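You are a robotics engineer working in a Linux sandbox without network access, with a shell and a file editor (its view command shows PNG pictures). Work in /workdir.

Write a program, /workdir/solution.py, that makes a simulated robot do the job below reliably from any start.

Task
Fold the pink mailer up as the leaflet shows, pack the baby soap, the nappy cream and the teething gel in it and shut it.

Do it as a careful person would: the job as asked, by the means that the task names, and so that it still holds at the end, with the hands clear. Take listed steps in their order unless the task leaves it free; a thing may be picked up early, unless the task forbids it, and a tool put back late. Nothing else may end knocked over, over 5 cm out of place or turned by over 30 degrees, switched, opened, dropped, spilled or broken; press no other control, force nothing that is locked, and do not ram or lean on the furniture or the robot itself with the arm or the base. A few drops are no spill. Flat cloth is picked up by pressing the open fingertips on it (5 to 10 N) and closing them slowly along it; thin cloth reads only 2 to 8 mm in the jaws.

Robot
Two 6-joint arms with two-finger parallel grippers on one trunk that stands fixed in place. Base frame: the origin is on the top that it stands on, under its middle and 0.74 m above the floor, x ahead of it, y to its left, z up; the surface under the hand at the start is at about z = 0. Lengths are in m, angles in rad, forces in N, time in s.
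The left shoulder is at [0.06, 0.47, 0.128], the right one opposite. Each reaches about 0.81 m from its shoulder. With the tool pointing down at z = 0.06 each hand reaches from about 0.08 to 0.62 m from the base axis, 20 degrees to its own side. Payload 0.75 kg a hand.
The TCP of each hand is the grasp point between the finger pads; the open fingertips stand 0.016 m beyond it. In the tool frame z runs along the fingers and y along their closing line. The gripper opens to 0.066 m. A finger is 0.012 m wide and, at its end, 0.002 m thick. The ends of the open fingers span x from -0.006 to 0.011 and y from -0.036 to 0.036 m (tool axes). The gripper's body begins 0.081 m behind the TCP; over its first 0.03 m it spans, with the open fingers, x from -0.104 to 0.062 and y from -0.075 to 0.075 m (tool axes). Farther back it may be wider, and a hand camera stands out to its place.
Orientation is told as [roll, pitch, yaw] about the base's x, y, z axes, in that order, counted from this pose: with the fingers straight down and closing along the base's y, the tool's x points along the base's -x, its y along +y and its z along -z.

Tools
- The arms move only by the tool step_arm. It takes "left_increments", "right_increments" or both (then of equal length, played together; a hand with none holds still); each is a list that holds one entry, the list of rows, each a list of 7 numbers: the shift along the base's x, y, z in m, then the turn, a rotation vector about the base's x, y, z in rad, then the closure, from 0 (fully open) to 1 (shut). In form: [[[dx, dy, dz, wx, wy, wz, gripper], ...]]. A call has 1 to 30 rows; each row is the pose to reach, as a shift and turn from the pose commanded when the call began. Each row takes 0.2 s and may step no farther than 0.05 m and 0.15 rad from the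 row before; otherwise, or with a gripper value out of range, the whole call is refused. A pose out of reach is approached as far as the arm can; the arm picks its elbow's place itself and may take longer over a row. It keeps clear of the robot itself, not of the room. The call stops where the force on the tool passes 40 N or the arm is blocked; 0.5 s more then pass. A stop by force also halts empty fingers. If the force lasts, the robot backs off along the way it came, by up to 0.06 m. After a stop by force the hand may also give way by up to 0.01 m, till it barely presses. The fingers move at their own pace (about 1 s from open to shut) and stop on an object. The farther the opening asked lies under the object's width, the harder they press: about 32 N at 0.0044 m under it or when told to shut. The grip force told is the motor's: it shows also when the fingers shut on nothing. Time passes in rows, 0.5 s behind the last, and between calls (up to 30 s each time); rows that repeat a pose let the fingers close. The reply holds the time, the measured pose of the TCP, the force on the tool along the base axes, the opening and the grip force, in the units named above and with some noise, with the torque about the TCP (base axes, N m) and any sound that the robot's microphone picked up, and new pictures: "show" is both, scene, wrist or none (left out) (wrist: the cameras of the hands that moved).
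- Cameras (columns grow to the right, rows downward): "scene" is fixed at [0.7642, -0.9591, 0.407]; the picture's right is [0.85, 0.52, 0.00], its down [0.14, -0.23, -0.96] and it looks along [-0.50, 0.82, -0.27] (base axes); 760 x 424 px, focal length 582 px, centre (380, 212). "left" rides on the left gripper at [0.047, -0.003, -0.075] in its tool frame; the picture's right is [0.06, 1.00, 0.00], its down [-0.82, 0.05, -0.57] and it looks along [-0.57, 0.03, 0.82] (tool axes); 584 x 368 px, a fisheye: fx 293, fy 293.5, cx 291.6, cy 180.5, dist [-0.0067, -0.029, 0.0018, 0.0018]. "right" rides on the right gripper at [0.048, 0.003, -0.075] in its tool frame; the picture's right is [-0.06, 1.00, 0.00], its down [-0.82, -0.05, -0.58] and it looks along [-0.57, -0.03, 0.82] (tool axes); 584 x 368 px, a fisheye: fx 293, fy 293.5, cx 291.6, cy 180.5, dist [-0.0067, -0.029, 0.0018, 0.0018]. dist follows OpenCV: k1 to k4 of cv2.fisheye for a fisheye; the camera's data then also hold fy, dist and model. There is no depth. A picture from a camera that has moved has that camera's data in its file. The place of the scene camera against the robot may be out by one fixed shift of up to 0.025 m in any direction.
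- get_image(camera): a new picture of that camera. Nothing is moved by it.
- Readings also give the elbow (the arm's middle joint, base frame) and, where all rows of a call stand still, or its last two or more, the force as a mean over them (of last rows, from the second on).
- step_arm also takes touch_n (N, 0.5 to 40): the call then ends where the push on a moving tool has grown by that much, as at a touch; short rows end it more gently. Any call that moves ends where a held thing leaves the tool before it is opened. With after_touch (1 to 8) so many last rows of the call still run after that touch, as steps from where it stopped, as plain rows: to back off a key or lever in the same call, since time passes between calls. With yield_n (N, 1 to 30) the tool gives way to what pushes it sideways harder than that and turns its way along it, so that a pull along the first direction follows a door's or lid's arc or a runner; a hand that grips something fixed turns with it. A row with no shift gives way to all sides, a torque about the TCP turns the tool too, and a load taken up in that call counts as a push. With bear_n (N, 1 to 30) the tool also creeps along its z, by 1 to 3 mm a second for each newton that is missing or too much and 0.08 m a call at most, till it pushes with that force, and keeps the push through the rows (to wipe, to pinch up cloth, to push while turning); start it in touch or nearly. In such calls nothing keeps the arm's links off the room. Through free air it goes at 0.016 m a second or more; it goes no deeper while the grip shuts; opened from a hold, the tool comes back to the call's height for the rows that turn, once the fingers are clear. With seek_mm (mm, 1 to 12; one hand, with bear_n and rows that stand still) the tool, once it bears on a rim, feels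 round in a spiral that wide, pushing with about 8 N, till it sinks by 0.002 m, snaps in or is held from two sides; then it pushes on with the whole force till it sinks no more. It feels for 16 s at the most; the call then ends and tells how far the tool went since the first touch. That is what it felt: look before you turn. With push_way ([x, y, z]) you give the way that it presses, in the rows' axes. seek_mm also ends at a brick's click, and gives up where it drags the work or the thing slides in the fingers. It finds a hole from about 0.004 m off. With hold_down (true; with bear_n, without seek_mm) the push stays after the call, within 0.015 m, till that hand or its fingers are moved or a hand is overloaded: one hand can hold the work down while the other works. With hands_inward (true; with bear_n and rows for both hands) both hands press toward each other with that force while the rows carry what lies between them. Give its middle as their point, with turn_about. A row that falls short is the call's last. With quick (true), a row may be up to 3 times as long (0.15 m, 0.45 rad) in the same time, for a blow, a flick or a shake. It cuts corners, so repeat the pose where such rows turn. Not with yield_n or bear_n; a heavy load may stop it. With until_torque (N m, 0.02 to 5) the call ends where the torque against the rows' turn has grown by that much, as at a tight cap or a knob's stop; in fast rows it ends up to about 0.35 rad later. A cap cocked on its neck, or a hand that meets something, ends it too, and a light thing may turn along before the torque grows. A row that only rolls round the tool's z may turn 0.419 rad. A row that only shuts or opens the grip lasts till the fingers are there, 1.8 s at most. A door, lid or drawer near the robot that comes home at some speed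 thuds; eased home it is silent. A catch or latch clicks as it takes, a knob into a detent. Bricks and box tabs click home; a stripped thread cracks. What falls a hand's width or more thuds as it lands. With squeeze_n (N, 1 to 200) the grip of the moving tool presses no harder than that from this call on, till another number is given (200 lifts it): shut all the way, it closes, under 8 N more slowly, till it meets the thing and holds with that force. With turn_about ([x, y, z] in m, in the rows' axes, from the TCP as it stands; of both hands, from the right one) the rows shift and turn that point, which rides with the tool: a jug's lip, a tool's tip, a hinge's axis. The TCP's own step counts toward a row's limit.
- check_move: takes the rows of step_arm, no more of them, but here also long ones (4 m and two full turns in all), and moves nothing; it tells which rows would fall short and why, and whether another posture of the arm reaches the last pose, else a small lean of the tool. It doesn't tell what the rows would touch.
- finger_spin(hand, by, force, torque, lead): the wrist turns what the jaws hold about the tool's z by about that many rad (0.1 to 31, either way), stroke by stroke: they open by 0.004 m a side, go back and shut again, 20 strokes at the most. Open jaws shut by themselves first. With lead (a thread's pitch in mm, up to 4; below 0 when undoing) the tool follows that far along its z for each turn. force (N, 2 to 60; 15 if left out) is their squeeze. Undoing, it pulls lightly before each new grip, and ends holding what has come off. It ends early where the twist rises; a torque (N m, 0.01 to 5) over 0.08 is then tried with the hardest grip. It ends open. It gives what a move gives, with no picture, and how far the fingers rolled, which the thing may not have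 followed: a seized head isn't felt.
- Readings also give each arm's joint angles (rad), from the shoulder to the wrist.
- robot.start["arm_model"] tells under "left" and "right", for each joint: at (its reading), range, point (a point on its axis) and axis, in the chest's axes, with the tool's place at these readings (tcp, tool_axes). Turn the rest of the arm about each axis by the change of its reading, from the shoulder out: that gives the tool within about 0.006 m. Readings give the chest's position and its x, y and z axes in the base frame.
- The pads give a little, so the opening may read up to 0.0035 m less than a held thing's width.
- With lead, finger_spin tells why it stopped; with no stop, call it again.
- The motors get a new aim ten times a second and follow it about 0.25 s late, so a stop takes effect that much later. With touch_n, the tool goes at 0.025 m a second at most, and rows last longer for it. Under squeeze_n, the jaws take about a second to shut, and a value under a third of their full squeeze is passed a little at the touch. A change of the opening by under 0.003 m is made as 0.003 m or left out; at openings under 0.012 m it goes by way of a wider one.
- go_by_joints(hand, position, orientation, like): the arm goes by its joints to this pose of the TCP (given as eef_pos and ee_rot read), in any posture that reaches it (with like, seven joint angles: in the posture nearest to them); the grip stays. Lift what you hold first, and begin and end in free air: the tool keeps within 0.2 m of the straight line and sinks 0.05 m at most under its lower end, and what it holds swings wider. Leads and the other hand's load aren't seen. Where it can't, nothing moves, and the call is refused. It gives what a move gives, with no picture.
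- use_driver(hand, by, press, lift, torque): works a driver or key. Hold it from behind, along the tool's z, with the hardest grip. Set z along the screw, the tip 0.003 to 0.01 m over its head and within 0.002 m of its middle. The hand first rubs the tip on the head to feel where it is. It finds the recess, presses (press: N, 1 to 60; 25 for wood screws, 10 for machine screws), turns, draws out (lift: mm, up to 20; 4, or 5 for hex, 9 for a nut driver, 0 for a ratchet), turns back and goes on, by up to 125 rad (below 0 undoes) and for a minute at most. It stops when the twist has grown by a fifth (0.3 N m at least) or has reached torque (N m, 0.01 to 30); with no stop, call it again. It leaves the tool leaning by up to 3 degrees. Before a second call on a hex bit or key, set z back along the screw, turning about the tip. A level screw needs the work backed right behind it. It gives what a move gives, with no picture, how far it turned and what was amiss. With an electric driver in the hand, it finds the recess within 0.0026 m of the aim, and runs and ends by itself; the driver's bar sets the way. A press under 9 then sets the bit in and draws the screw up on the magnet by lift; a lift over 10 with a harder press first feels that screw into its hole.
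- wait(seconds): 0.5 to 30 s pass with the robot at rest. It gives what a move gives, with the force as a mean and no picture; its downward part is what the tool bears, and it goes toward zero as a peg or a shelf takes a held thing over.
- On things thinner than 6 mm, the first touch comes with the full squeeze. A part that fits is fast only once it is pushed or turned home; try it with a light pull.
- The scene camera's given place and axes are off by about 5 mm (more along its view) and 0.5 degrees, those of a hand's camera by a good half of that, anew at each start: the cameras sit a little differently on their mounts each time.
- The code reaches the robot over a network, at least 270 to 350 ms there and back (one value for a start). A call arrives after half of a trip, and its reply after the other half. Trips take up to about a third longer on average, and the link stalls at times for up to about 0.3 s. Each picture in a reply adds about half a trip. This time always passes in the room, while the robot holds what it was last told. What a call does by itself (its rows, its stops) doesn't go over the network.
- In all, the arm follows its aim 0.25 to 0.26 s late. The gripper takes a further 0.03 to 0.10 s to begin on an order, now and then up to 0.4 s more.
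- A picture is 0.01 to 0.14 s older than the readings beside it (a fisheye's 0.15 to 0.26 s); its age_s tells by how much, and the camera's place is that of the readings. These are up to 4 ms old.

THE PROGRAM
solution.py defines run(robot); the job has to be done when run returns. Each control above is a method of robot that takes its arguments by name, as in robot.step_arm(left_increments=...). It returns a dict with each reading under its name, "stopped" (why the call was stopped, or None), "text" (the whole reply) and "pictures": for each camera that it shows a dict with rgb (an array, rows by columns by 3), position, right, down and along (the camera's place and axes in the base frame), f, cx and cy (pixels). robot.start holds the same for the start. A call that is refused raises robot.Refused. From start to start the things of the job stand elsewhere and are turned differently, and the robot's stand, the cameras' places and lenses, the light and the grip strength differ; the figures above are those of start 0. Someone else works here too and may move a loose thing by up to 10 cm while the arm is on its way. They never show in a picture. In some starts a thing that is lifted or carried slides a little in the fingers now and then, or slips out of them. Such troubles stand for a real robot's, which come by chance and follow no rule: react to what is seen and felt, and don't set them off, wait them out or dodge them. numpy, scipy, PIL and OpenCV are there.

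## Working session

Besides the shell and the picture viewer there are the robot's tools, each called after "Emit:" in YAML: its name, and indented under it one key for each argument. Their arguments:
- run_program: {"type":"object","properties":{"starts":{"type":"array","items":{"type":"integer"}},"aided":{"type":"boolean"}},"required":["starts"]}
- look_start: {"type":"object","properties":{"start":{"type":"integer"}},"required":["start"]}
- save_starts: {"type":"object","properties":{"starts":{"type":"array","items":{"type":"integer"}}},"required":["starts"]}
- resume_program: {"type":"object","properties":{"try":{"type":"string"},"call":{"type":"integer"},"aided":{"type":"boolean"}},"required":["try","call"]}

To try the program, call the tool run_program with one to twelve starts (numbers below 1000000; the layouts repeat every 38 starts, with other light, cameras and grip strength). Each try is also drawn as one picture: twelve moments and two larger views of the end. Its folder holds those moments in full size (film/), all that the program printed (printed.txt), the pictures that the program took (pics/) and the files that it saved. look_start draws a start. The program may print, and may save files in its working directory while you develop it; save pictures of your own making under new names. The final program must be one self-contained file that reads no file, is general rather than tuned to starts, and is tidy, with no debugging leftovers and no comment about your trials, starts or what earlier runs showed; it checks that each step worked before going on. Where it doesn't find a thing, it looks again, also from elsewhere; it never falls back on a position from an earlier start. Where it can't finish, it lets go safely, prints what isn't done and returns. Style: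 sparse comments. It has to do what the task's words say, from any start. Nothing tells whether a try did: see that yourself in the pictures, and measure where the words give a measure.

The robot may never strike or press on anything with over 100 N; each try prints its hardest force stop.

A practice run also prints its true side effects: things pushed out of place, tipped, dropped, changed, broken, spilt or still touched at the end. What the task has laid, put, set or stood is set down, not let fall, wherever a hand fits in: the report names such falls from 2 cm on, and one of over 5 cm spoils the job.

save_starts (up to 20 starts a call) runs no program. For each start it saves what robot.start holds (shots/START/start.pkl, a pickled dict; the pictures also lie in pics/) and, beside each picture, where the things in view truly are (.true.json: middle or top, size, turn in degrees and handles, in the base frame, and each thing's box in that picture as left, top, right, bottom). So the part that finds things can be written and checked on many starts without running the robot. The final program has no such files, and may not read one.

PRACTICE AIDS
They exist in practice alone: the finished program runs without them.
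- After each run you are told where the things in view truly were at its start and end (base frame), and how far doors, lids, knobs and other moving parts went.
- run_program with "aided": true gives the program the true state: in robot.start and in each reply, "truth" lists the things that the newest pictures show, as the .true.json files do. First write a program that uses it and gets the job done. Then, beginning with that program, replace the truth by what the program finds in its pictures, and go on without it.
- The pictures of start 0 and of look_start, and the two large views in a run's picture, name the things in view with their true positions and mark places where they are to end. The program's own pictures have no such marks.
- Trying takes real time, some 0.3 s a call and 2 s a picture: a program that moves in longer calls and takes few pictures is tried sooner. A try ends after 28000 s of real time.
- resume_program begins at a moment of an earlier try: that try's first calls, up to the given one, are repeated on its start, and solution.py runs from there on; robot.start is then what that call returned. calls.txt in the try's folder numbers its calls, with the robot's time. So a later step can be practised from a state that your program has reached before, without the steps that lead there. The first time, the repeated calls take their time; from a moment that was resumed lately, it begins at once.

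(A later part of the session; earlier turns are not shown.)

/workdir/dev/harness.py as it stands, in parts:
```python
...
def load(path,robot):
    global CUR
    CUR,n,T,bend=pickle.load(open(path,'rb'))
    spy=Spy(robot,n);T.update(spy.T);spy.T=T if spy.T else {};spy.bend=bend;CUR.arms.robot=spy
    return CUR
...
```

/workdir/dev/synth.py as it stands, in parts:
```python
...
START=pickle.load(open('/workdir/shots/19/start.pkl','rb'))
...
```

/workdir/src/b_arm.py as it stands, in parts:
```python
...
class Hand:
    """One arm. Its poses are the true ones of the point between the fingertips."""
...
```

Emit:
run_program:
  starts: [39,41,42,44]

```text
start 39: the program ran to its end; ended at 1184 s after 694 calls; force stops 0; side effects: none; picture: runs/058_start39/film.png
truly, at the start (base frame, m): pink mailer middle [0.186, -0.083, 0.002], turned 101.0 degrees; baby soap middle [0.188, 0.255, 0.014], turned 79.0 degrees; pink mailer inside top [0.182, -0.084, 0.003], turned 101.0 degrees; nappy cream middle [0.108, 0.271, 0.014], turned 79.0 degrees; teething gel middle [0.029, 0.286, 0.013], turned 79.0 degrees; pink mailer left inner wall middle [0.225, -0.276, 0.002], turned to 0.0 degrees (shut 90.0, open 0.0); pink mailer left wall top middle [0.218, -0.243, 0.002], turned to 0.0 degrees (shut 90.0, open 0.0); pink mailer left front ear middle [0.294, -0.184, 0.002], turned to -0.0 degrees (shut 90.0, open 0.0); pink mailer left outer wall middle [0.212, -0.21, 0.002], turned to -0.0 degrees (shut 90.0, open 0.0); gift tray middle [0.108, 0.271, 0.006], turned 79.0 degrees; pink mailer left back ear middle [0.126, -0.218, 0.002], turned to 0.0 degrees (shut 90.0, open 0.0)
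truly, at the end (base frame, m): pink mailer middle [0.256, 0.021, 0.002], turned 90.0 degrees; pink mailer inside top [0.252, 0.021, 0.003], turned 90.0 degrees; pink mailer right wall top middle [0.256, 0.117, 0.063], turned to 80.9 degrees (shut 90.0, open 0.0); pink mailer right outer wall middle [0.257, 0.12, 0.032], turned to 89.6 degrees (shut 90.0, open 0.0); pink mailer right inner wall middle [0.256, 0.113, 0.034], turned to 98.3 degrees (shut 90.0, open 0.0); pink mailer right lid wing middle [0.256, 0.104, 0.038], turned to 101.4 degrees (shut 90.0, open 0.0); pink mailer left wall top middle [0.256, -0.074, 0.063], turned to 81.2 degrees (shut 90.0, open 0.0); pink mailer left outer wall middle [0.256, -0.077, 0.032], turned to 89.6 degrees (shut 90.0, open 0.0); gift tray middle [0.108, 0.271, 0.006], turned 79.0 degrees; pink mailer left inner wall middle [0.256, -0.07, 0.034], turned to 98.1 degrees (shut 90.0, open 0.0); pink mailer left lid wing middle [0.256, -0.065, 0.038], turned to 92.5 degrees (shut 90.0, open 0.0); pink mailer lid middle [0.256, 0.021, 0.06], turned to 91.1 degrees (shut 90.0, open 0.0); pink mailer front wall middle [0.313, 0.021, 0.032], turned to 89.1 degrees (shut 90.0, open 0.0); pink mailer tuck flap middle [0.31, 0.021, 0.031], turned to 88.5 degrees (shut 90.0, open 0.0); pink mailer back wall middle [0.2, 0.021, 0.032], turned to 91.2 degrees (shut 90.0, open 0.0)
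truly, parts that move: pink mailer left inner wall turns from 90 (shut) to 0 (open) degrees: 0 at the start, 0 to 102.2 on the way, 98.1 at the end; pink mailer left wall top turns from 90 (shut) to 0 (open) degrees: 0 at the start, -0.8 to 97.6 on the way, 81.2 at the end; pink mailer left front ear turns from 90 (shut) to 0 (open) degrees: -0 at the start, -69.8 to 172 on the way, 89.5 at the end; pink mailer left outer wall turns from 90 (shut) to 0 (open) degrees: -0 at the start, -0.1 to 90.4 on the way, 89.6 at the end; pink mailer left back ear turns from 90 (shut) to 0 (open) degrees: 0 at the start, -36.6 to 172 on the way, 89.5 at the end; pink mailer right inner wall turns from 90 (shut) to 0 (open) degrees: 0 at the start, 0 to 102.4 on the way, 98.3 at the end; pink mailer right front ear turns from 90 (shut) to 0 (open) degrees: -0 at the start, -69.8 to 172 on the way, 89.5 at the end; pink mailer right wall top turns from 90 (shut) to 0 (open) degrees: 0 at the start, -0.6 to 98.8 on the way, 80.9 at the end
The mailer is folded, packed and shut.

start 41: the program ran to its end; ended at 1106 s after 623 calls; force stops 0; side effects: none; picture: runs/058_start41/film.png
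truly, at the start (base frame, m): pink mailer middle [0.205, -0.008, 0.002], turned 81.0 degrees; baby soap middle [0.161, 0.293, 0.014], turned 104.0 degrees; pink mailer inside top [0.201, -0.007, 0.003], turned 81.0 degrees; nappy cream middle [0.081, 0.273, 0.014], turned 104.0 degrees; teething gel middle [0.004, 0.253, 0.013], turned 104.0 degrees; pink mailer right inner wall middle [0.238, 0.186, 0.002], turned to 0.0 degrees (shut 90.0, open 0.0); gift tray middle [0.081, 0.273, 0.006], turned 104.0 degrees; pink mailer right wall top middle [0.232, 0.153, 0.002], turned to 0.0 degrees (shut 90.0, open 0.0); pink mailer left inner wall middle [0.173, -0.201, 0.002], turned to 0.0 degrees (shut 90.0, open 0.0); pink mailer left front ear middle [0.27, -0.14, 0.002], turned to -0.0 degrees (shut 90.0, open 0.0); pink mailer right outer wall middle [0.227, 0.12, 0.002], turned to -0.0 degrees (shut 90.0, open 0.0); pink mailer left wall top middle [0.179, -0.168, 0.002], turned to 0.0 degrees (shut 90.0, open 0.0); pink mailer right front ear middle [0.31, 0.097, 0.002], turned to -0.0 degrees (shut 90.0, open 0.0); pink mailer right back ear middle [0.141, 0.125, 0.002], turned to 0.0 degrees (shut 90.0, open 0.0); pink mailer left outer wall middle [0.184, -0.135, 0.002], turned to -0.0 degrees (shut 90.0, open 0.0)
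truly, at the end (base frame, m): pink mailer middle [0.247, 0.022, 0.002], turned 94.0 degrees; baby soap middle [0.161, 0.293, 0.014], turned 104.0 degrees; pink mailer inside top [0.243, 0.022, 0.003], turned 94.0 degrees; nappy cream middle [0.081, 0.273, 0.014], turned 104.0 degrees; teething gel middle [0.004, 0.253, 0.013], turned 104.0 degrees; pink mailer tuck flap middle [0.207, 0.019, 0.19], turned to 50.4 degrees (shut 90.0, open 0.0); pink mailer lid middle [0.188, 0.018, 0.117], turned to -1.2 degrees (shut 90.0, open 0.0); pink mailer left lid wing middle [0.217, -0.066, 0.119], turned to 93.0 degrees (shut 90.0, open 0.0); pink mailer right lid wing middle [0.204, 0.106, 0.119], turned to 91.8 degrees (shut 90.0, open 0.0); pink mailer back wall middle [0.191, 0.018, 0.032], turned to 89.3 degrees (shut 90.0, open 0.0); pink mailer left wall top middle [0.255, -0.073, 0.063], turned to 81.2 degrees (shut 90.0, open 0.0); pink mailer right wall top middle [0.24, 0.117, 0.062], turned to 94.8 degrees (shut 90.0, open 0.0); gift tray middle [0.081, 0.273, 0.006], turned 104.0 degrees; pink mailer left inner wall middle [0.254, -0.069, 0.034], turned to 98.1 degrees (shut 90.0, open 0.0); pink mailer left outer wall middle [0.255, -0.076, 0.032], turned to 89.6 degrees (shut 90.0, open 0.0); pink mailer right outer wall middle [0.24, 0.121, 0.032], turned to 89.6 degrees (shut 90.0, open 0.0)
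truly, parts that move: pink mailer right inner wall turns from 90 (shut) to 0 (open) degrees: 0 at the start, 0 to 101 on the way, 85 at the end; pink mailer right wall top turns from 90 (shut) to 0 (open) degrees: 0 at the start, -0.7 to 99 on the way, 94.8 at the end; pink mailer left inner wall turns from 90 (shut) to 0 (open) degrees: 0 at the start, -0.1 to 101.6 on the way, 98.1 at the end; pink mailer left front ear turns from 90 (shut) to 0 (open) degrees: -0 at the start, -69.9 to 172 on the way, 89.5 at the end; pink mailer right outer wall turns from 90 (shut) to 0 (open) degrees: -0 at the start, -2.7 to 90.5 on the way, 89.6 at the end; pink mailer left wall top turns from 90 (shut) to 0 (open) degrees: 0 at the start, -0.6 to 98.5 on the way, 81.2 at the end; pink mailer right front ear turns from 90 (shut) to 0 (open) degrees: -0 at the start, -69.9 to 172 on the way, 89.5 at the end; pink mailer right back ear turns from 90 (shut) to 0 (open) degrees: 0 at the start, -38.3 to 172 on the way, 89.5 at the end
Stopped because the left hand cannot reach [0.001, 0.314, 0.166], joints [1.14, -0.48, 2.38, 0.58, 1.7, -3.03]. Not done: pack the goods, shut the lid

start 42: the program ran to its end; ended at 1109 s after 610 calls; force stops 0; side effects: none; picture: runs/058_start42/film.png
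truly, at the start (base frame, m): pink mailer middle [0.22, -0.096, 0.002], turned 101.0 degrees; baby soap middle [0.219, 0.299, 0.014], turned 114.0 degrees; pink mailer inside top [0.216, -0.097, 0.003], turned 101.0 degrees; nappy cream middle [0.145, 0.266, 0.014], turned 114.0 degrees; teething gel middle [0.072, 0.233, 0.013], turned 114.0 degrees; pink mailer left inner wall middle [0.257, -0.289, 0.002], turned to 0.0 degrees (shut 90.0, open 0.0); pink mailer left wall top middle [0.251, -0.256, 0.002], turned to 0.0 degrees (shut 90.0, open 0.0); gift tray middle [0.145, 0.266, 0.006], turned 114.0 degrees; pink mailer left front ear middle [0.327, -0.198, 0.002], turned to -0.0 degrees (shut 90.0, open 0.0); pink mailer left outer wall middle [0.244, -0.223, 0.002], turned to -0.0 degrees (shut 90.0, open 0.0); pink mailer left back ear middle [0.159, -0.23, 0.002], turned to 0.0 degrees (shut 90.0, open 0.0); pink mailer right inner wall middle [0.183, 0.096, 0.002], turned to 0.0 degrees (shut 90.0, open 0.0); pink mailer right front ear middle [0.282, 0.037, 0.002], turned to -0.0 degrees (shut 90.0, open 0.0); pink mailer right wall top middle [0.189, 0.063, 0.002], turned to 0.0 degrees (shut 90.0, open 0.0); pink mailer left lid wing middle [0.071, -0.237, 0.002], turned to 0.0 degrees (shut 90.0, open 0.0); pink mailer front wall middle [0.305, -0.08, 0.002], turned to 0.0 degrees (shut 90.0, open 0.0)
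truly, at the end (base frame, m): pink mailer middle [0.247, 0.027, 0.002], turned 88.0 degrees; pink mailer inside top [0.243, 0.027, 0.003], turned 88.0 degrees; pink mailer right wall top middle [0.251, 0.122, 0.063], turned to 85.9 degrees (shut 90.0, open 0.0); pink mailer right outer wall middle [0.251, 0.125, 0.032], turned to 89.6 degrees (shut 90.0, open 0.0); pink mailer right inner wall middle [0.251, 0.118, 0.033], turned to 93.4 degrees (shut 90.0, open 0.0); pink mailer right lid wing middle [0.25, 0.113, 0.038], turned to 92.2 degrees (shut 90.0, open 0.0); gift tray middle [0.145, 0.266, 0.006], turned 114.0 degrees; pink mailer left wall top middle [0.243, -0.068, 0.062], turned to 93.3 degrees (shut 90.0, open 0.0); pink mailer left outer wall middle [0.243, -0.072, 0.032], turned to 89.6 degrees (shut 90.0, open 0.0); pink mailer left inner wall middle [0.243, -0.065, 0.032], turned to 86.0 degrees (shut 90.0, open 0.0); pink mailer left lid wing middle [0.243, -0.059, 0.038], turned to 91.9 degrees (shut 90.0, open 0.0); pink mailer lid middle [0.246, 0.027, 0.06], turned to 91.5 degrees (shut 90.0, open 0.0); pink mailer front wall middle [0.304, 0.024, 0.032], turned to 89.3 degrees (shut 90.0, open 0.0); pink mailer tuck flap middle [0.301, 0.024, 0.031], turned to 88.1 degrees (shut 90.0, open 0.0); pink mailer back wall middle [0.191, 0.029, 0.032], turned to 90.9 degrees (shut 90.0, open 0.0)
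truly, parts that move: pink mailer left inner wall turns from 90 (shut) to 0 (open) degrees: 0 at the start, 0 to 102 on the way, 86 at the end; pink mailer left wall top turns from 90 (shut) to 0 (open) degrees: 0 at the start, -0.6 to 99.1 on the way, 93.3 at the end; pink mailer left front ear turns from 90 (shut) to 0 (open) degrees: -0 at the start, -69.2 to 172 on the way, 89.5 at the end; pink mailer left outer wall turns from 90 (shut) to 0 (open) degrees: -0 at the start, -0.4 to 90.5 on the way, 89.6 at the end; pink mailer left back ear turns from 90 (shut) to 0 (open) degrees: 0 at the start, -40.6 to 172 on the way, 89.5 at the end; pink mailer right inner wall turns from 90 (shut) to 0 (open) degrees: 0 at the start, 0 to 101.9 on the way, 93.4 at the end; pink mailer right front ear turns from 90 (shut) to 0 (open) degrees: -0 at the start, -69.2 to 172 on the way, 89.5 at the end; pink mailer right wall top turns from 90 (shut) to 0 (open) degrees: 0 at the start, -0.6 to 98.2 on the way, 85.9 at the end
The mailer is folded, packed and shut.

start 44: the program ran to its end; ended at 1232 s after 711 calls; force stops 0; side effects: none; picture: runs/058_start44/film.png
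truly, at the start (base frame, m): pink mailer middle [0.23, -0.017, 0.002], turned 71.0 degrees; baby soap middle [0.202, 0.287, 0.014], turned 102.0 degrees; pink mailer inside top [0.226, -0.015, 0.003], turned 71.0 degrees; nappy cream middle [0.122, 0.271, 0.014], turned 102.0 degrees; teething gel middle [0.043, 0.254, 0.013], turned 102.0 degrees; pink mailer front wall middle [0.312, -0.044, 0.002], turned to 0.0 degrees (shut 90.0, open 0.0); pink mailer right front ear middle [0.349, 0.07, 0.002], turned to -0.0 degrees (shut 90.0, open 0.0); pink mailer right outer wall middle [0.271, 0.106, 0.002], turned to -0.0 degrees (shut 90.0, open 0.0); pink mailer right wall top middle [0.281, 0.138, 0.002], turned to 0.0 degrees (shut 90.0, open 0.0); pink mailer back wall middle [0.147, 0.011, 0.002], turned to -0.0 degrees (shut 90.0, open 0.0); pink mailer right back ear middle [0.187, 0.124, 0.002], turned to 0.0 degrees (shut 90.0, open 0.0); pink mailer left front ear middle [0.273, -0.157, 0.002], turned to -0.0 degrees (shut 90.0, open 0.0); pink mailer right inner wall middle [0.292, 0.169, 0.002], turned to 0.0 degrees (shut 90.0, open 0.0); pink mailer left outer wall middle [0.189, -0.139, 0.002], turned to -0.0 degrees (shut 90.0, open 0.0); pink mailer left wall top middle [0.178, -0.171, 0.002], turned to 0.0 degrees (shut 90.0, open 0.0); pink mailer left back ear middle [0.11, -0.103, 0.002], turned to 0.0 degrees (shut 90.0, open 0.0)
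truly, at the end (base frame, m): pink mailer middle [0.251, 0.021, 0.002], turned 89.0 degrees; pink mailer inside top [0.247, 0.021, 0.003], turned 89.0 degrees; pink mailer right wall top middle [0.252, 0.116, 0.063], turned to 81.3 degrees (shut 90.0, open 0.0); pink mailer right outer wall middle [0.252, 0.12, 0.032], turned to 89.6 degrees (shut 90.0, open 0.0); pink mailer right inner wall middle [0.252, 0.113, 0.034], turned to 98.0 degrees (shut 90.0, open 0.0); pink mailer right lid wing middle [0.251, 0.107, 0.038], turned to 92.8 degrees (shut 90.0, open 0.0); pink mailer left wall top middle [0.25, -0.074, 0.063], turned to 85.7 degrees (shut 90.0, open 0.0); gift tray middle [0.122, 0.271, 0.006], turned 102.0 degrees; pink mailer left outer wall middle [0.25, -0.077, 0.032], turned to 89.6 degrees (shut 90.0, open 0.0); pink mailer left inner wall middle [0.25, -0.07, 0.033], turned to 93.6 degrees (shut 90.0, open 0.0); pink mailer left lid wing middle [0.25, -0.064, 0.038], turned to 94.0 degrees (shut 90.0, open 0.0); pink mailer lid middle [0.251, 0.021, 0.06], turned to 91.2 degrees (shut 90.0, open 0.0); pink mailer front wall middle [0.308, 0.021, 0.032], turned to 89.1 degrees (shut 90.0, open 0.0); pink mailer tuck flap middle [0.305, 0.021, 0.031], turned to 88.4 degrees (shut 90.0, open 0.0); pink mailer back wall middle [0.195, 0.022, 0.032], turned to 91.2 degrees (shut 90.0, open 0.0)
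truly, parts that move: pink mailer front wall turns from 90 (shut) to 0 (open) degrees: 0 at the start, 0 to 159.1 on the way, 89.1 at the end; pink mailer right front ear turns from 90 (shut) to 0 (open) degrees: -0 at the start, -71.6 to 172 on the way, 89.5 at the end; pink mailer right outer wall turns from 90 (shut) to 0 (open) degrees: -0 at the start, -0.8 to 90.4 on the way, 89.6 at the end; pink mailer right wall top turns from 90 (shut) to 0 (open) degrees: 0 at the start, -0.6 to 98.1 on the way, 81.3 at the end; pink mailer back wall turns from 90 (shut) to 0 (open) degrees: -0 at the start, -0.1 to 151.8 on the way, 91.2 at the end; pink mailer right back ear turns from 90 (shut) to 0 (open) degrees: 0 at the start, -41.6 to 172 on the way, 89.5 at the end; pink mailer left front ear turns from 90 (shut) to 0 (open) degrees: -0 at the start, -71.6 to 172 on the way, 89.5 at the end; pink mailer right inner wall turns from 90 (shut) to 0 (open) degrees: 0 at the start, 0 to 101.9 on the way, 98 at the end
The mailer is folded, packed and shut.
```

```bash
cd /workdir; tail -n 3 runs/058*/printed.txt
```

```text
==> runs/058_start39/printed.txt <==
The mailer is folded, packed and shut.

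==> runs/058_start41/printed.txt <==
Stopped because the left hand cannot reach [0.001, 0.314, 0.166], joints [1.14, -0.48, 2.38, 0.58, 1.7, -3.03]. Not done: pack the goods, shut the lid

==> runs/058_start42/printed.txt <==
The mailer is folded, packed and shut.

==> runs/058_start44/printed.txt <==
The mailer is folded, packed and shut.
```

View /workdir/runs/058_start39/film.png

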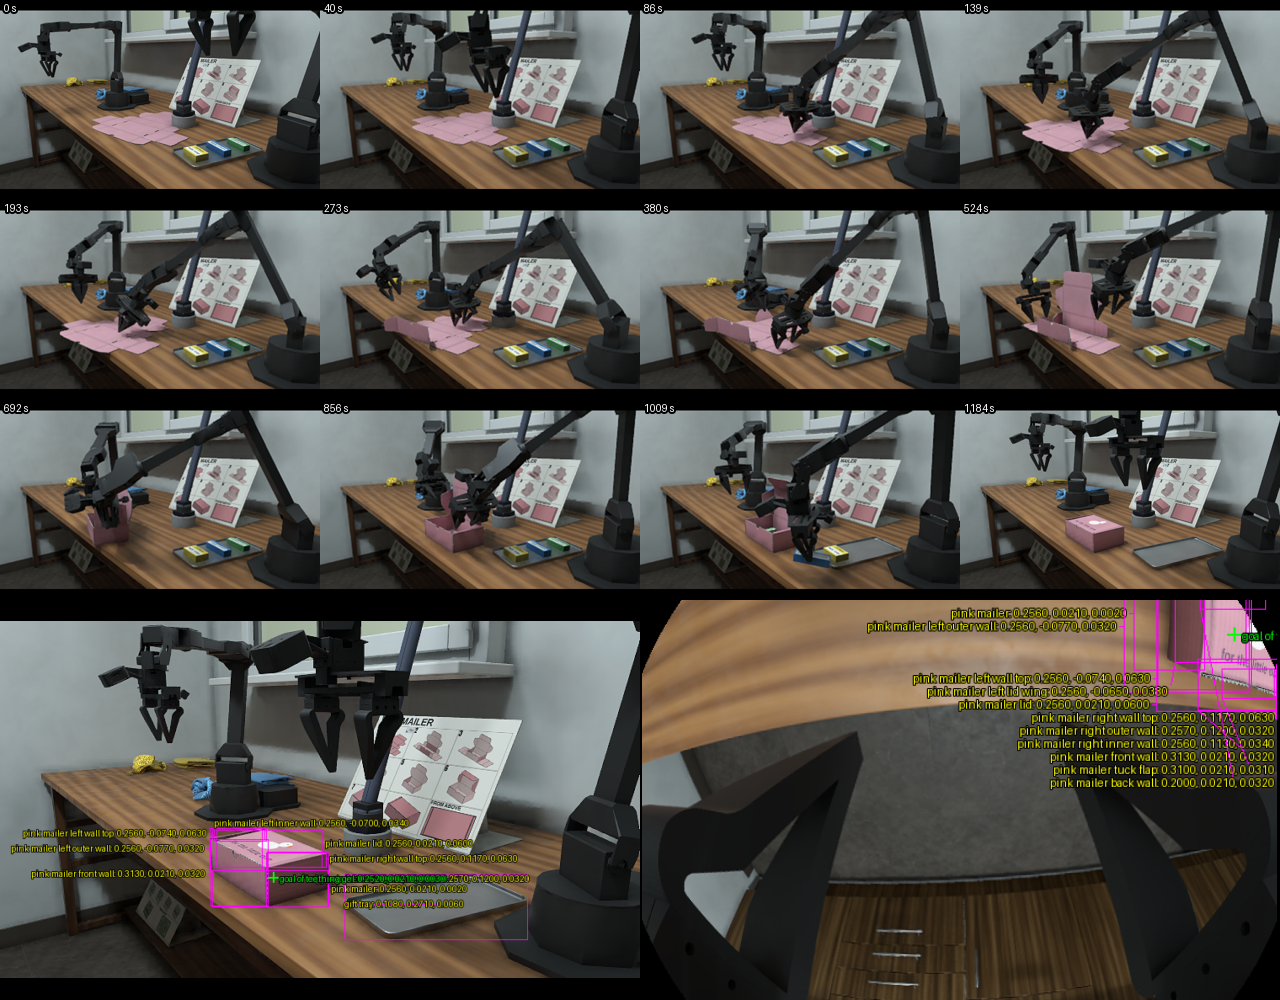

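```bash
cd /workdir && cat dev/dry.py; python3 - <<'E'
import json,glob
for d in sorted(glob.glob('/workdir/shots/*'),key=lambda s:int(s.split('/')[-1])):
    T={}
    for f in glob.glob(d+'/**/*.true.json',recursive=True):
        j=json.load(open(f));j=j['things'] if isinstance(j,dict) and 'things' in j else j
        for t in j: T[t['name']]=t
    t=T.get('gift tray');m=T['pink mailer']
    print(d.split('/')[-1],'tray(%.0f,%.0f,%.0f)'%(t['centre'][0]*1e3,t['centre'][1]*1e3,t['yaw']),'m(%.0f,%.0f,%.0f)'%(m['centre'][0]*1e3,m['centre'][1]*1e3,m['yaw']-90),end='; ')
E
```

```text
"""Whole flow on a kinematic stand-in with synthetic pictures: reach, singularities, clearances."""
import sys,re,os; sys.path[:0]=['/workdir/src','/workdir/dev']
from synth import *
import harness,geo,f_job,g_main
from scipy.spatial import cKDTree
os.makedirs('/tmp/dry',exist_ok=True);os.chdir('/tmp/dry');harness.LOG=open('log.txt','w')
first,last=int(sys.argv[1]),int(sys.argv[2]);tray=on_table(*eval(sys.argv[3])) if len(sys.argv)>3 else on_table(0.1,0.27,0)
class Fake:
    class Refused(Exception): pass
    def __init__(s,H):
        s.sent={h.name:h.sent for h in H};s.q={h.name:h.q_told for h in H};s.ch={h.name:h.chain for h in H};s.g={h.name:h.grip for h in H}
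        s.goods=[g.placed(tray@on_table(0.08*(i-1),0,np.pi/2)+0.004*EZ) for i,g in enumerate(GOODS)];s.held=None
        s.start={**START,**s.reply()}
    def reply(s):
        o={'stopped':None,'text':''};w=harness.where() or ''
        for n,q in s.q.items():
            P=s.ch[n].tcp(q);o.update({n+'_eef_pos':P.p,n+'_ee_rot':to_rpy(P.rot),n+'_joint angles':np.insert(q,2,0),n+'_contact_force':[0,0,0],n+'_torque':[0,0,0],n+'_finger_gap':max(GAP*(1-s.g[n]),s.held[0].size[1] if s.held else 0.007)})
        return o
    def step_arm(s,**k):
        for h in harness.CUR.arms.hands:
            n=h.name
            if n+'_increments' in k:
                a=s.sent[n];worst=0
                for r in k[n+'_increments'][0]:
                    P=Pose(a.p+r[:3],turn(r[3:6])@a.rot);q,e=s.ch[n].solve(P,s.q[n]);worst=max(worst,abs(q-s.q[n]).max());s.q[n]=q;s.g[n]=r[6]
                    if e>0.002: log('FAKE short',n,fm(q,1))
                if worst>0.35: log('FAKE fast',n,round(worst,2))
                s.sent[n]=P
                if np.abs(h.q-h.offsets-q).max()<0.15: s.q[n]=h.q-h.offsets
        T=s.ch['left'].tcp(s.q['left'])@TIP
        if s.held: s.held[0].pose=T@s.held[1]
        if s.held and s.g['left']<0.9:
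            p=s.held[0].pose;s.held[0].pose=on_table(*p.p[:2],np.arctan2(p.rot[1,0],p.rot[0,0]))+0.003*EZ;s.held=None
        for g in s.goods:
            if not s.held and s.g['left']>0.95 and np.linalg.norm(g.pose.p-T.p)<0.015: s.held=g,T.inv()@g.pose
        return s.reply()
    def wait(s,**k): return s.reply()
    go_by_joints=wait
    def get_image(s,camera):
        n=camera if camera!='scene' else 'left'
        return {'text':'','pictures':{camera:render(n,s.ch[n].tcp(s.q[n]),[harness.CUR.box or Mailer(on_table(0.2,-0.03,0.3))]+s.goods)}}
Job.land=lambda s,hand,pose:s.arms.go((hand,pose))
Arms.relax=lambda s,hand,push=(0,0,0):s.go((hand,None,None,push))
Arms.settle=lambda s,*a,**k:s.play()
_c=Hand.command
def command(h,*g,**k):
    r=_c(h,*g,**k);J=harness.CUR;w=harness.where()
    if len(g)<3 and abs(h.q[4])<0.28: log('FAKE',w,h.name[0],'q5=%.2f'%abs(h.q[4]))
    W=[x.aim(geo.stack(round(66*(1-x.grip)),0)[1][::2]) for x in J.arms.hands]
    d=cKDTree(W[0]).query(W[1],distance_upper_bound=0.03)[0].min()*1000
    if d<20: log('FAKE',w,'hands=%.0f'%d)
    d=np.linalg.norm(h.aim.ahead(-0.216).p-h.chain.points[1])
    if d<0.175 or d>0.59: log('FAKE',w,h.name[0],'wrist=%.0f'%(d*1000*np.sign(0.3-d)))
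    for k,v in geo.clear(h.aim,66*(1-h.grip),J.box,skip=27).items():
        if v<(5 if k[0]!='finger' else 1) and not(k[0]=='finger' and k[1] in PANELS and abs(h.aim.rot[:,1]@J.box.frame(k[1]).rot[:,2])>0.98): log('FAKE',w,h.name[0],'%s/%s=%.0f'%(*k,v))
    o=J.arms.hand(-h.side)
    for k,v in geo.clear(o.aim,66*(1-o.grip),J.box,skip=12).items():
        if v<6: log('FAKE',w.split(':')[0],'still',o.name[0],'%s/%s=%.0f'%(*k,v))
    return r
if os.environ.get('OFF'):
    _h=Job.held
    def hh(s,*a): s.box.pose=nudged(s.box,-0.02,0.01,-0.1).pose;_h(s,*a)
    Job.held=hh
if os.environ.get('RETRY'):
    _s=Job.close_lid
    def cl(s): s.box.bend.update(lid=47,tuck=58);_s(s)
    Job.close_lid=cl
Hand.command=command
if first: dev_run(Fake(pickle.load(open('ck_%d.pkl'%first,'rb'))[0].arms.hands),'../../tmp/dry',first,last)
else: dev_run(Fake([Hand(START,n) for n in ('left','right')]),None,0,last)
pend={}
for a in open('log.txt').read().split('\n'):
    if 'FAKE' in a:
        k,_,v=a[5:].partition('=');pend[k]=min(pend.get(k,1e9),float(v or 0))
    elif not a.startswith(' '):
        if pend: print('   ','; '.join('%s=%g'%kv for kv in pend.items())[:600])
        pend={};print(a[:40] if a.startswith('LOOK') else a)Traceback (most recent call last):
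  File "<stdin>", line 8, in <module>
TypeError: 'NoneType' object is not subscriptable
```

```bash
cd /workdir && python3 - <<'E'
import json,glob,pickle
out={}
for d in sorted(glob.glob('/workdir/shots/*'),key=lambda s:int(s.split('/')[-1])):
    T={}
    for f in glob.glob(d+'/**/*.true.json',recursive=True):
        j=json.load(open(f));j=j['things'] if isinstance(j,dict) and 'things' in j else j
        for t in j: T[t['name']]=t
    t=T.get('gift tray');m=T['pink mailer'];k=int(d.split('/')[-1]);out[k]=T
    print(k,'T(%.0f,%.0f,%.0f)'%(t['centre'][0]*1e3,t['centre'][1]*1e3,t['yaw']) if t else '','m(%.0f,%.0f,%.0f)'%(m['centre'][0]*1e3,m['centre'][1]*1e3,m['yaw']-90),end='; ')
print({n for T in out.values() for n in T if 'pink' not in n})
pickle.dump(out,open('dev/layouts.pkl','wb'))
import sys;sys.path[:0]=['src','dev']
from synth import *
h=Hand(START,'left');print(h.chain.low,h.chain.high,h.chain.points[:2])
print(out[1]['gift tray'])
E
```

```text
0  m(219,-86,-1); 1 T(108,271,79) m(186,-83,11); 2 T(117,268,85) m(207,-85,-12); 3 T(81,273,104) m(205,-8,-9); 4  m(220,-96,11); 5  m(210,-25,36); 6 T(122,271,102) m(230,-17,-19); 7 T(128,260,115) m(184,-90,21); 8  m(194,-111,-28); 9 T(145,268,93) m(224,-22,23); 10 T(150,259,92) m(193,-40,-24); 11 T(149,298,94) m(207,-19,-4); 12 T(148,297,109) m(201,-68,-2); 13  m(226,-36,-3); 14 T(88,284,112) m(202,-87,-22); 15 T(98,260,85) m(184,-82,0); 16 T(154,278,100) m(212,-40,17); 17 T(77,297,88) m(183,-18,-4); 18 T(113,297,110) m(180,-4,-22); 19  m(192,-14,20); 20 T(122,246,93) m(191,-54,-25); 21  m(224,-79,37); 22 T(83,267,88) m(186,-54,-9); 23 T(133,252,104) m(180,-94,-16); 24 T(140,253,85) m(207,-91,-32); 25  m(214,-76,22); 26  m(214,-111,-3); 27 T(83,271,104) m(194,-12,1); 28 T(128,287,88) m(222,-24,-24); 29 T(112,289,75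) m(204,-80,-32); 30 T(105,292,97) m(204,-32,9); 31 T(80,240,91) m(193,-59,38); 32  m(201,-73,-17); 33 T(91,257,107) m(228,-56,-30); 34 T(127,306,85) m(211,-95,4); 35  m(186,-54,12); 36 T(128,268,86) m(185,-46,27); 37 T(84,285,93) m(217,-76,-3); {'gift tray', 'nappy cream', 'baby soap', 'teething gel'}
[-3.1 -1.8  0.  -3.1 -1.8 -3.1] [3.1 1.2 3.1 3.1 2.2 3.1] [[0.1 0.5 0.1]
 [0.1 0.5 0.1]]
{'name': 'gift tray', 'centre': [0.108, 0.271, 0.006], 'size': [0.13, 0.26, 0.011], 'yaw': 79.0, 'tilt': 0, 'foot_top_z': [0.0, 0.011], 'box': [26, -127, 202, 45]}
```

```bash
cd /workdir && awk '/^STAGE 11/{f=1} /^STAGE 12/{f=0} f' runs/056_start26/log.txt | grep -E "FIND|pick|TROUBLE|heard|stopped|put" | sed -E 's/\| box.*//' | cut -c1-150; grep -h -i -E "moved|slip|slid" runs/05[3-8]*/printed.txt runs/05[3-8]*/calls.txt | head; ls runs/056_start26 | grep -v pkl; cat src/c_cam.py
```

```text
FIND[539] seek:308 green None 
FIND[539] seek:308 green None 
FIND[541] seek:308 green (-211,212) 742/18 [204 211] h18 err(-1,-1) 0
FIND[543] pick:329 green (-211,209) 1622/8 [208 214] h18 err(-1,-4) 0
 [544] pick:334 l@(-210,202,36) e(0,-1,0) F(0,2,0) g43.9 
 [545] pick:335 l@(-211,203,19) e(0,0,0) F(1,0,1) g43.9 
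 [546] pick:337 l@(-210,203,10) e(0,0,0) F(0,0,1) g43.9 
 [547] pick:338 l@(-211,204,8) e(0,1,-2) F(0,0,4) g24.7 
 [549] put:362 l@(62,-52,89) e(0,0,2) F(-3,4,0) g24.7 
LOOK[551] put l 0.72 0.8 (253,33) y-1.0  err(-0.1,-1.2,0.2) fe-=94/90 t+=90/94
 [552] put:367 l@(2,-52,58) e(0,0,1) F(0,-1,1) g24.7 
 [574] put:369 l@(1,-55,8) e(0,0,0) F(1,-4,-1) g34.6 
FIND[579] seek:308 blue (-135,230) 861/22 [240 248] h20 err(-1,-1) 0
FIND[581] pick:329 blue (-135,229) 1998/16 [235 247] h20 err(-2,-3) -0
 [582] pick:334 l@(-135,224,35) e(0,1,0) F(-1,2,0) g46.0 
 [583] pick:335 l@(-135,224,18) e(0,0,0) F(0,-1,1) g46.0 
 [584] pick:337 l@(-135,224,10) e(0,0,0) F(0,0,2) g46.0 
 [585] pick:338 l@(-135,225,10) e(0,1,-1) F(1,-1,5) g27.0 
 [587] put:362 l@(61,52,87) e(-1,0,-1) F(-3,3,-2) g27.0 
LOOK[589] put l 0.78 0.9 (253,33) y-1.9  err(1.0,-0.3,0.0) t+=90/94 i+=90/86 be+=93/90
 [590] put:367 l@(4,52,58) e(1,1,1) F(0,0,0) g27.0 
 [604] put:369 l@(2,52,10) e(0,0,0) F(0,-1,-1) g35.6 
FIND[609] seek:308 yellow (-54,252) 1104/18 [233 244] h20 err(-1,-1) 0
FIND[611] pick:329 yellow (-55,251) 2461/29 [214 222] h20 err(-1,-2) 1
 [612] pick:334 l@(-54,248,36) e(0,3,0) F(-1,1,-1) g62.9 
 [613] pick:334 l@(-54,244,35) e(0,-1,0) F(-1,1,0) g62.9 
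 [614] pick:335 l@(-55,245,18) e(-1,-1,-1) F(1,0,1) g62.9 
 [615] pick:337 l@(-55,245,10) e(-1,0,0) F(0,0,3) g62.9 
 [616] pick:338 l@(-55,246,8) e(-1,1,-2) F(1,0,0) g0.0 
 [617] pick:341 l@(-55,244,91) e(-1,-1,1) F(0,-1,-1) g66.0 
TROUBLE pick:342 the baby soap was not gripped
FIND[619] seek:308 yellow (-118,247) 986/21 [232 245] h20 err(-1,-2) -0
FIND[621] pick:329 yellow (-119,246) 2479/14 [216 223] h20 err(-2,-3) -0
 [622] pick:334 l@(-119,240,34) e(0,0,-1) F(-1,2,0) g62.4 
 [623] pick:334 l@(-120,239,35) e(-1,-2,0) F(0,0,-2) g62.4 
 [624] pick:334 l@(-119,241,36) e(0,1,0) F(1,-1,0) g62.4 
 [625] pick:335 l@(-118,241,19) e(1,1,1) F(0,0,1) g62.4 
 [626] pick:337 l@(-118,241,11) e(1,0,1) F(-1,-1,1) g62.4 
 [627] pick:338 l@(-119,241,10) e(0,1,0) F(-1,0,1) g43.2 
 [629] put:362 l@(61,-1,86) e(-1,0,1) F(-2,3,-1) g43.2 
LOOK[631] put l 0.69 0.8 (251,33) y-1.5  err(-1.4,-1.2,0.3) fe-=94/90 t+=90/94 i+=90/86
 [632] put:367 l@(1,-1,57) e(0,0,2) F(1,0,0) g43.2 
 [646] put:369 l@(1,-1,8) e(0,1,0) F(1,-3,0) g52.0 
calls.txt
film
film.png
log.txt
pics
printed.txt
s00_end_scene.png
solution.py
from b_arm import *
#--
class View:
    """A picture with its camera."""

    def __init__(self, data, hand=None):
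        self.rgb = data["rgb"]
        u, _, vt = np.linalg.svd(np.column_stack([data["right"], data["down"], data["along"]]))
        self.pose = Pose(data["position"], u @ vt)
        self.f = vec(data["f"], data.get("fy", data["f"]))
        self.c = vec(data["cx"], data["cy"])
        self.k = np.array(data["dist"]) if data.get("model") == "fisheye" else None
        self.hand = hand
        if hand:
            self.q, self.gap = hand.q_told, hand.gap
            self.in_tool = hand.told.inv() @ self.pose
            self.pose = self.placed(hand.offsets, hand.base, hand.mount)

    def placed(self, offsets, base, mount):
        return self.hand.chain.tcp(self.q + offsets) @ Pose(self.in_tool.p + mount[:3], turn(mount[3:]) @ self.in_tool.rot) + base

    def bulge(self, t):
        t = t * t
        return 1 + t * (self.k[0] + t * (self.k[1] + t * (self.k[2] + t * self.k[3])))

    def lens(self, x):
        if self.k is None:
            return x[..., :2] / np.maximum(x[..., 2:], 1e-3) * self.f + self.c
        r = np.hypot(x[..., 0], x[..., 1]) + 1e-12
        t = np.minimum(np.arctan2(r, x[..., 2]), 1.7)
        return x[..., :2] * (t * self.bulge(t) / r)[..., None] * self.f + self.c

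    def project(self, points):
        return self.lens(self.pose.inv()(points))

    def rays(self, uv):
        m = (np.asarray(uv, float) - self.c) / self.f
        d = np.hypot(m[..., 0], m[..., 1]) + 1e-12
        t = np.arctan(d)
        if self.k is not None:
            for _ in range(8):
                t = d / self.bulge(t)
        return np.concatenate([m * (np.sin(t) / d)[..., None], np.cos(t)[..., None]], -1) @ self.pose.rot.T

    def at_height(self, uv, z):
        d = self.rays(uv)
        return self.pose.p + d * (z - self.pose.p[2]) / np.minimum(d[..., 2:], -1e-3)
```

```bash
cd /workdir && cat dev/geo.py | head -60; python3 - <<'E'
import sys;sys.path[:0]=['src','dev']
from synth import *
np.set_printoptions(precision=3)
h=Hand(START,'left');print(h.chain.low,h.chain.high,h.chain.points[:3],h.chain.axes[0],h.chain.at)
E
grep -E "^ \[(54[2-9]|55[0-2])\]|^(54[2-9])" runs/056_start26/calls.txt | cut -c1-150 | head
```

```text
"""Rough gripper shape for clearance checks."""
import sys; sys.path[:0]=['/workdir/src','/workdir/dev']
from d_box import *
def blk(x,y,z,st=8):
    g=np.stack(np.meshgrid(*[np.linspace(a,b,max(2,int((b-a)/st)+1)) for a,b in (x,y,z)],indexing='ij'),-1).reshape(-1,3)
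    return g[((g==g.min(0))|(g==g.max(0))).any(1)]
BODY={'rail':blk((-26,15),(-75,75),(-113,-85)),'fish':blk((37,58),(-12,12),(-108,-88)),'bulk':blk((-118,-60),(-22,22),(-150,-110)),'motor':blk((-30,30),(-35,35),(-216,-113),12)}
def shape(gap,skip=0):
    P=[]
    for d in np.arange(skip,86,3.):
        t=np.interp(d,[0,20,40,65,85],[2,9,17,26,28]);a=np.interp(d,[0,60,85],[-5.5,-31,-26]);b=np.interp(d,[0,60,85],[5.5,24,15])
        for s in (1,-1): P+=[(a,s*(gap/2+1),-d),(b,s*(gap/2+1),-d),(a,s*(gap/2+t*.6),-d),(b,s*(gap/2+t*.6),-d),((a+b)/2,s*(gap/2+t),-d)]
    return {'finger':np.array(P),**BODY}
from functools import lru_cache
SDF={}
for n,pan in PANELS.items():
    im=np.ones((800,800),np.uint8);cv2.fillPoly(im,[np.round(pan.outline[:,1::-1]*1000+400).astype(np.int32)],0)
    SDF[n]=cv2.distanceTransform(im,cv2.DIST_L2,5)
@lru_cache(None)
def stack(gap,skip):
    S=shape(gap,skip);return list(S),np.vstack(list(S.values()))*MM,np.cumsum([0]+[len(v) for v in S.values()])[:-1]
def clear(pose,gap,box=None,skip=0,ignore=(),frames=None):
    K,P,I=stack(round(gap),skip);W=pose(P)
    D={'table':np.where(W[:,0]<0.375,W[:,2]*1000,99),'pole':np.hypot(W[:,0],W[:,1])*1000-50}
    if box:
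        for n in PANELS:
            if n in ignore: continue
            Q=(frames[n] if frames else box.frame(n).inv())(W)*1000;i=np.clip(Q[:,:2]+400.5,0,799).astype(int)
            D[n]=np.hypot(SDF[n][i[:,0],i[:,1]],np.maximum(0,abs(Q[:,2]-1.5)-3))
    return {(k,n):v for n,d in D.items() for k,v in zip(K,np.minimum.reduceat(d,I))}
def worst(c,lim=12): return ' '.join('%s/%s=%.0f'%(*k,v) for k,v in sorted(c.items(),key=lambda x:x[1])[:4] if v<lim)
[-3.054 -1.815  0.035 -3.054 -1.833 -3.054] [3.054 1.222 3.107 3.054 2.199 3.054] [[0.06  0.47  0.08 ]
 [0.06  0.47  0.128]
 [0.023 0.468 0.432]] [ 0.  0. -1.] [-0.062 -0.317  1.853 -0.003  1.619 -0.063]
542 959.1 s step_arm
543 959.5 s get_image
544 961.3 s step_arm
545 962.8 s step_arm
546 963.8 s step_arm
547 965.7 s step_arm
548 972.6 s step_arm
549 978.4 s step_arm
```

```bash
cd /workdir && tail -n 32 runs/058_start41/calls.txt | cut -c1-150 | tr '\n' ';'; ls runs/058_start41/pics | tail -22 | tr '\n' ' '; cat dev/mont.py
```

```text
592 1048.0 s get_image;593 1049.8 s step_arm;594 1050.2 s get_image;595 1055.2 s step_arm;596 1055.5 s get_image;597 1059.5 s step_arm;598 1059.9 s get_image;599 1061.7 s step_arm;600 1062.1 s get_image;601 1064.4 s step_arm;602 1064.8 s get_image;603 1067.8 s step_arm;604 1068.2 s get_image;605 1070.0 s step_arm;606 1070.3 s get_image;607 1074.4 s step_arm;608 1075.6 s step_arm;609 1076.9 s step_arm;610 1078.1 s step_arm;611 1079.6 s step_arm;612 1080.8 s step_arm;613 1083.3 s step_arm;614 1086.5 s step_arm;615 1089.8 s step_arm;616 1091.4 s step_arm;617 1093.1 s step_arm;618 1094.1 s step_arm;619 1095.8 s step_arm;620 1097.6 s step_arm;621 1100.5 s step_arm;622 1102.2 s step_arm;623 1105.4 s step_arm;641_left.json 641_left.png 643_left.json 643_left.png 645_left.json 645_left.png 647_left.json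 647_left.png 649_left.json 649_left.png 651_left.json 651_left.png 653_left.json 653_left.png 655_left.json 655_left.png 657_left.json 657_left.png 659_left.json 659_left.png 661_left.json 661_left.png import sys
from PIL import Image, ImageDraw
# usage: mont.py out cols scale files...
out,cols,sc=sys.argv[1],int(sys.argv[2]),float(sys.argv[3]); fs=sys.argv[4:]
ims=[]
for f in fs:
    crop=None
    if '@' in f:
        f,c=f.split('@'); crop=tuple(int(x) for x in c.split(','))
    im=Image.open(f).convert('RGB')
    if crop: im=im.crop(crop)
    im=im.resize((int(im.width*sc),int(im.height*sc)),Image.LANCZOS)
    ImageDraw.Draw(im).text((3,3),f.split('/')[-1],fill=(0,255,0))
    ims.append(im)
w=max(i.width for i in ims);h=max(i.height for i in ims)
W=Image.new('RGB',(w*cols,h*((len(ims)+cols-1)//cols)))
for k,i in enumerate(ims): W.paste(i,((k%cols)*w,(k//cols)*h))
W.save(out)
```

```bash
cd /workdir && sed -n 556,591p runs/058_start41/calls.txt | awk '{printf "%s %s %s; ",$1,$2,substr($4,1,1)}'; cd runs/058_start41/pics; python3 /workdir/dev/mont.py /tmp/a.png 4 0.55 $(ls *_left.png | tail -16)
```

```text
556 986.8 g; 557 988.6 s; 558 988.9 g; 559 991.1 s; 560 991.5 g; 561 994.5 s; 562 994.9 g; 563 996.7 s; 564 997.1 g; 565 1001.8 s; 566 1002.1 g; 567 1006.1 s; 568 1006.5 g; 569 1008.3 s; 570 1008.6 g; 571 1010.8 s; 572 1011.2 g; 573 1014.3 s; 574 1014.6 g; 575 1016.5 s; 576 1016.8 g; 577 1021.0 s; 578 1022.3 s; 579 1023.5 s; 580 1024.8 s; 581 1026.2 s; 582 1027.3 s; 583 1029.1 s; 584 1032.5 s; 585 1036.5 s; 586 1036.9 g; 587 1038.8 s; 588 1039.1 g; 589 1043.2 s; 590 1043.6 g; 591 1047.7 s; 
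```

View /tmp/a.png

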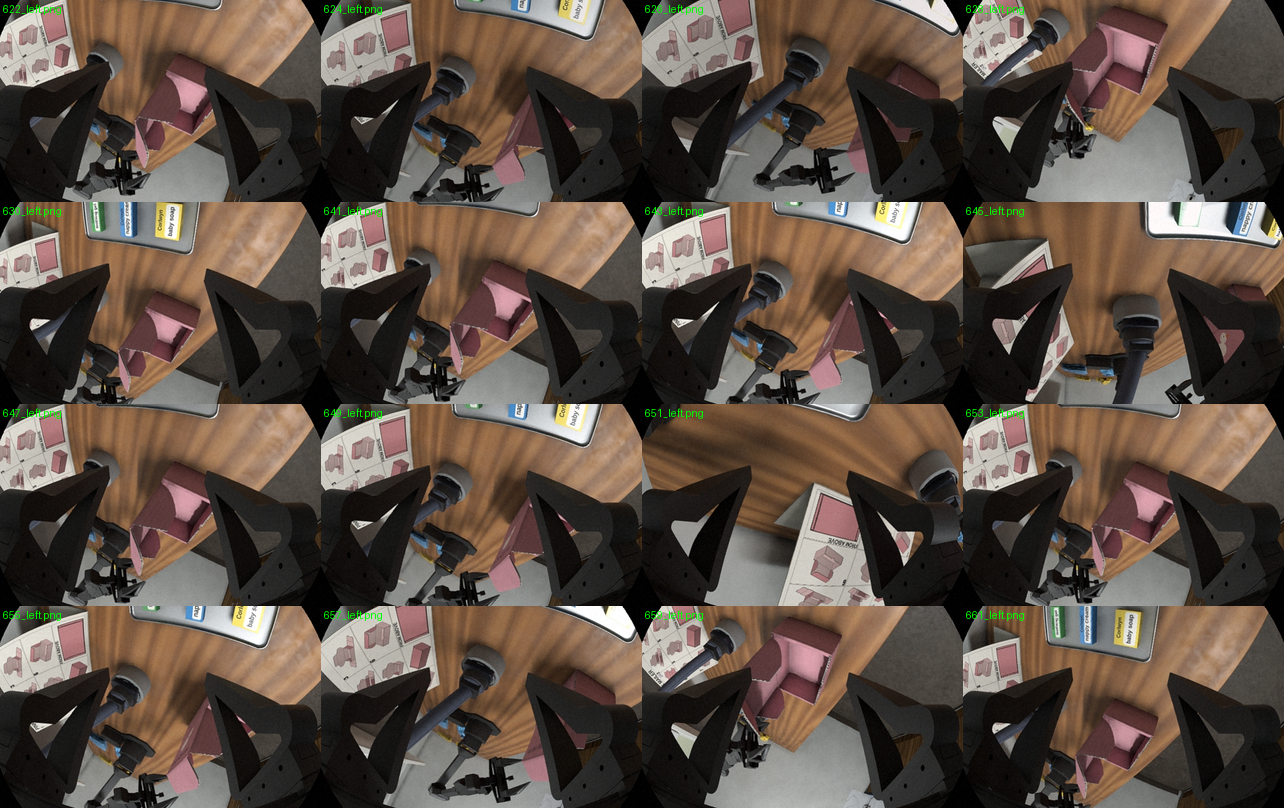

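```bash
cd /workdir && python3 - <<'E'
import json,glob,numpy as np
for f in sorted(glob.glob('runs/058_start41/pics/*_left.json'))[-34:-12]:
    j=json.load(open(f));print(f[-13:-10],np.round(j['position'],3),np.round(j['right'],2),np.round(j['along'],2))
print(j.keys())
E
sed -n 505,556p runs/058_start41/calls.txt | awk '{printf "%s %s %s; ",$1,$2,substr($4,1,2)}'; ls runs/058_start41
```

```text
431 [0.276 0.162 0.162] [1.   0.09 0.04] [ 0.09 -0.84 -0.54]
452 [ 0.264 -0.029  0.094] [-0.26  0.9  -0.34] [ 0.51 -0.17 -0.84]
458 [ 0.263 -0.028  0.094] [-0.26  0.91 -0.34] [ 0.51 -0.17 -0.84]
476 [0.393 0.147 0.223] [ 0.98 -0.15 -0.15] [-0.21 -0.75 -0.63]
482 [0.393 0.143 0.223] [ 0.98 -0.14 -0.16] [-0.21 -0.75 -0.63]
509 [0.352 0.205 0.132] [ 0.99 -0.14 -0.05] [-0.14 -0.97 -0.18]
523 [0.29  0.285 0.191] [ 1.    0.09 -0.02] [ 0.07 -0.88 -0.47]
564 [0.273 0.211 0.11 ] [ 1.    0.05 -0.04] [ 0.04 -0.96 -0.29]
572 [0.29  0.284 0.191] [ 1.    0.09 -0.02] [ 0.06 -0.88 -0.48]
590 [0.274 0.212 0.11 ] [ 1.    0.05 -0.03] [ 0.04 -0.96 -0.29]
603 [0.273 0.21  0.11 ] [ 1.    0.05 -0.04] [ 0.04 -0.96 -0.28]
607 [0.249 0.108 0.207] [ 0.94  0.17 -0.3 ] [ 0.03 -0.91 -0.42]
610 [0.208 0.324 0.261] [ 0.88  0.24 -0.41] [-0.04 -0.83 -0.56]
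612 [0.106 0.325 0.264] [ 0.88  0.24 -0.41] [-0.03 -0.83 -0.56]
614 [0.047 0.306 0.247] [ 0.89  0.15 -0.43] [-0.03 -0.93 -0.38]
616 [0.297 0.308 0.247] [ 0.89  0.15 -0.44] [-0.03 -0.92 -0.4 ]
618 [0.216 0.371 0.278] [ 0.89  0.32 -0.34] [-0.02 -0.7  -0.71]
620 [0.01  0.276 0.178] [ 0.47 -0.88 -0.02] [-0.75 -0.39 -0.53]
622 [0.208 0.325 0.263] [ 0.88  0.24 -0.41] [-0.04 -0.82 -0.56]
624 [0.108 0.326 0.263] [ 0.88  0.24 -0.4 ] [-0.03 -0.83 -0.56]
626 [0.047 0.306 0.248] [ 0.89  0.15 -0.44] [-0.03 -0.92 -0.38]
628 [0.296 0.307 0.246] [ 0.88  0.16 -0.44] [-0.04 -0.92 -0.39]
dict_keys(['position', 'right', 'down', 'along', 'f', 'cx', 'cy', 'fy', 'dist', 'model', 'age_s'])
505 872.4 st; 506 873.5 st; 507 874.5 st; 508 877.1 st; 509 883.2 st; 510 885.0 st; 511 885.3 ge; 512 885.9 ge; 513 893.5 st; 514 900.4 st; 515 902.2 st; 516 905.4 st; 517 909.2 st; 518 911.5 st; 519 913.3 st; 520 913.7 ge; 521 914.2 ge; 522 917.3 st; 523 918.4 st; 524 919.4 st; 525 920.5 st; 526 921.6 st; 527 922.6 st; 528 923.6 st; 529 924.7 st; 530 925.8 st; 531 926.8 st; 532 927.9 st; 533 929.0 st; 534 936.0 st; 535 938.1 st; 536 938.4 ge; 537 938.9 ge; 538 943.0 st; 539 948.9 st; 540 950.1 st; 541 951.3 st; 542 952.6 st; 543 955.6 st; 544 959.6 st; 545 960.8 st; 546 968.4 st; 547 970.6 st; 548 971.0 ge; 549 971.5 ge; 550 974.6 st; 551 976.3 st; 552 979.3 st; 553 979.7 ge; 554 980.2 ge; 555 986.4 st; 556 986.8 ge; calls.txt
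film
film.png
pics
printed.txt
solution.py
```

```bash
cd /workdir && cp solution.py /workdir/dev/built_058.py && cat > solution.py <<'E'
def run(robot):
    print(robot.start.get("stopped")); print("\n".join(l[:400] for l in robot.start["text"].split("\n") if not l.startswith(("truth","chest"))))
E
grep -c . runs/058_start39/calls.txt; grep -n -v -E "step_arm|get_image" runs/058_start41/calls.txt | head -20
```

```text
694
1:1 0.9 s go_by_joints
3:3 3.9 s go_by_joints
```

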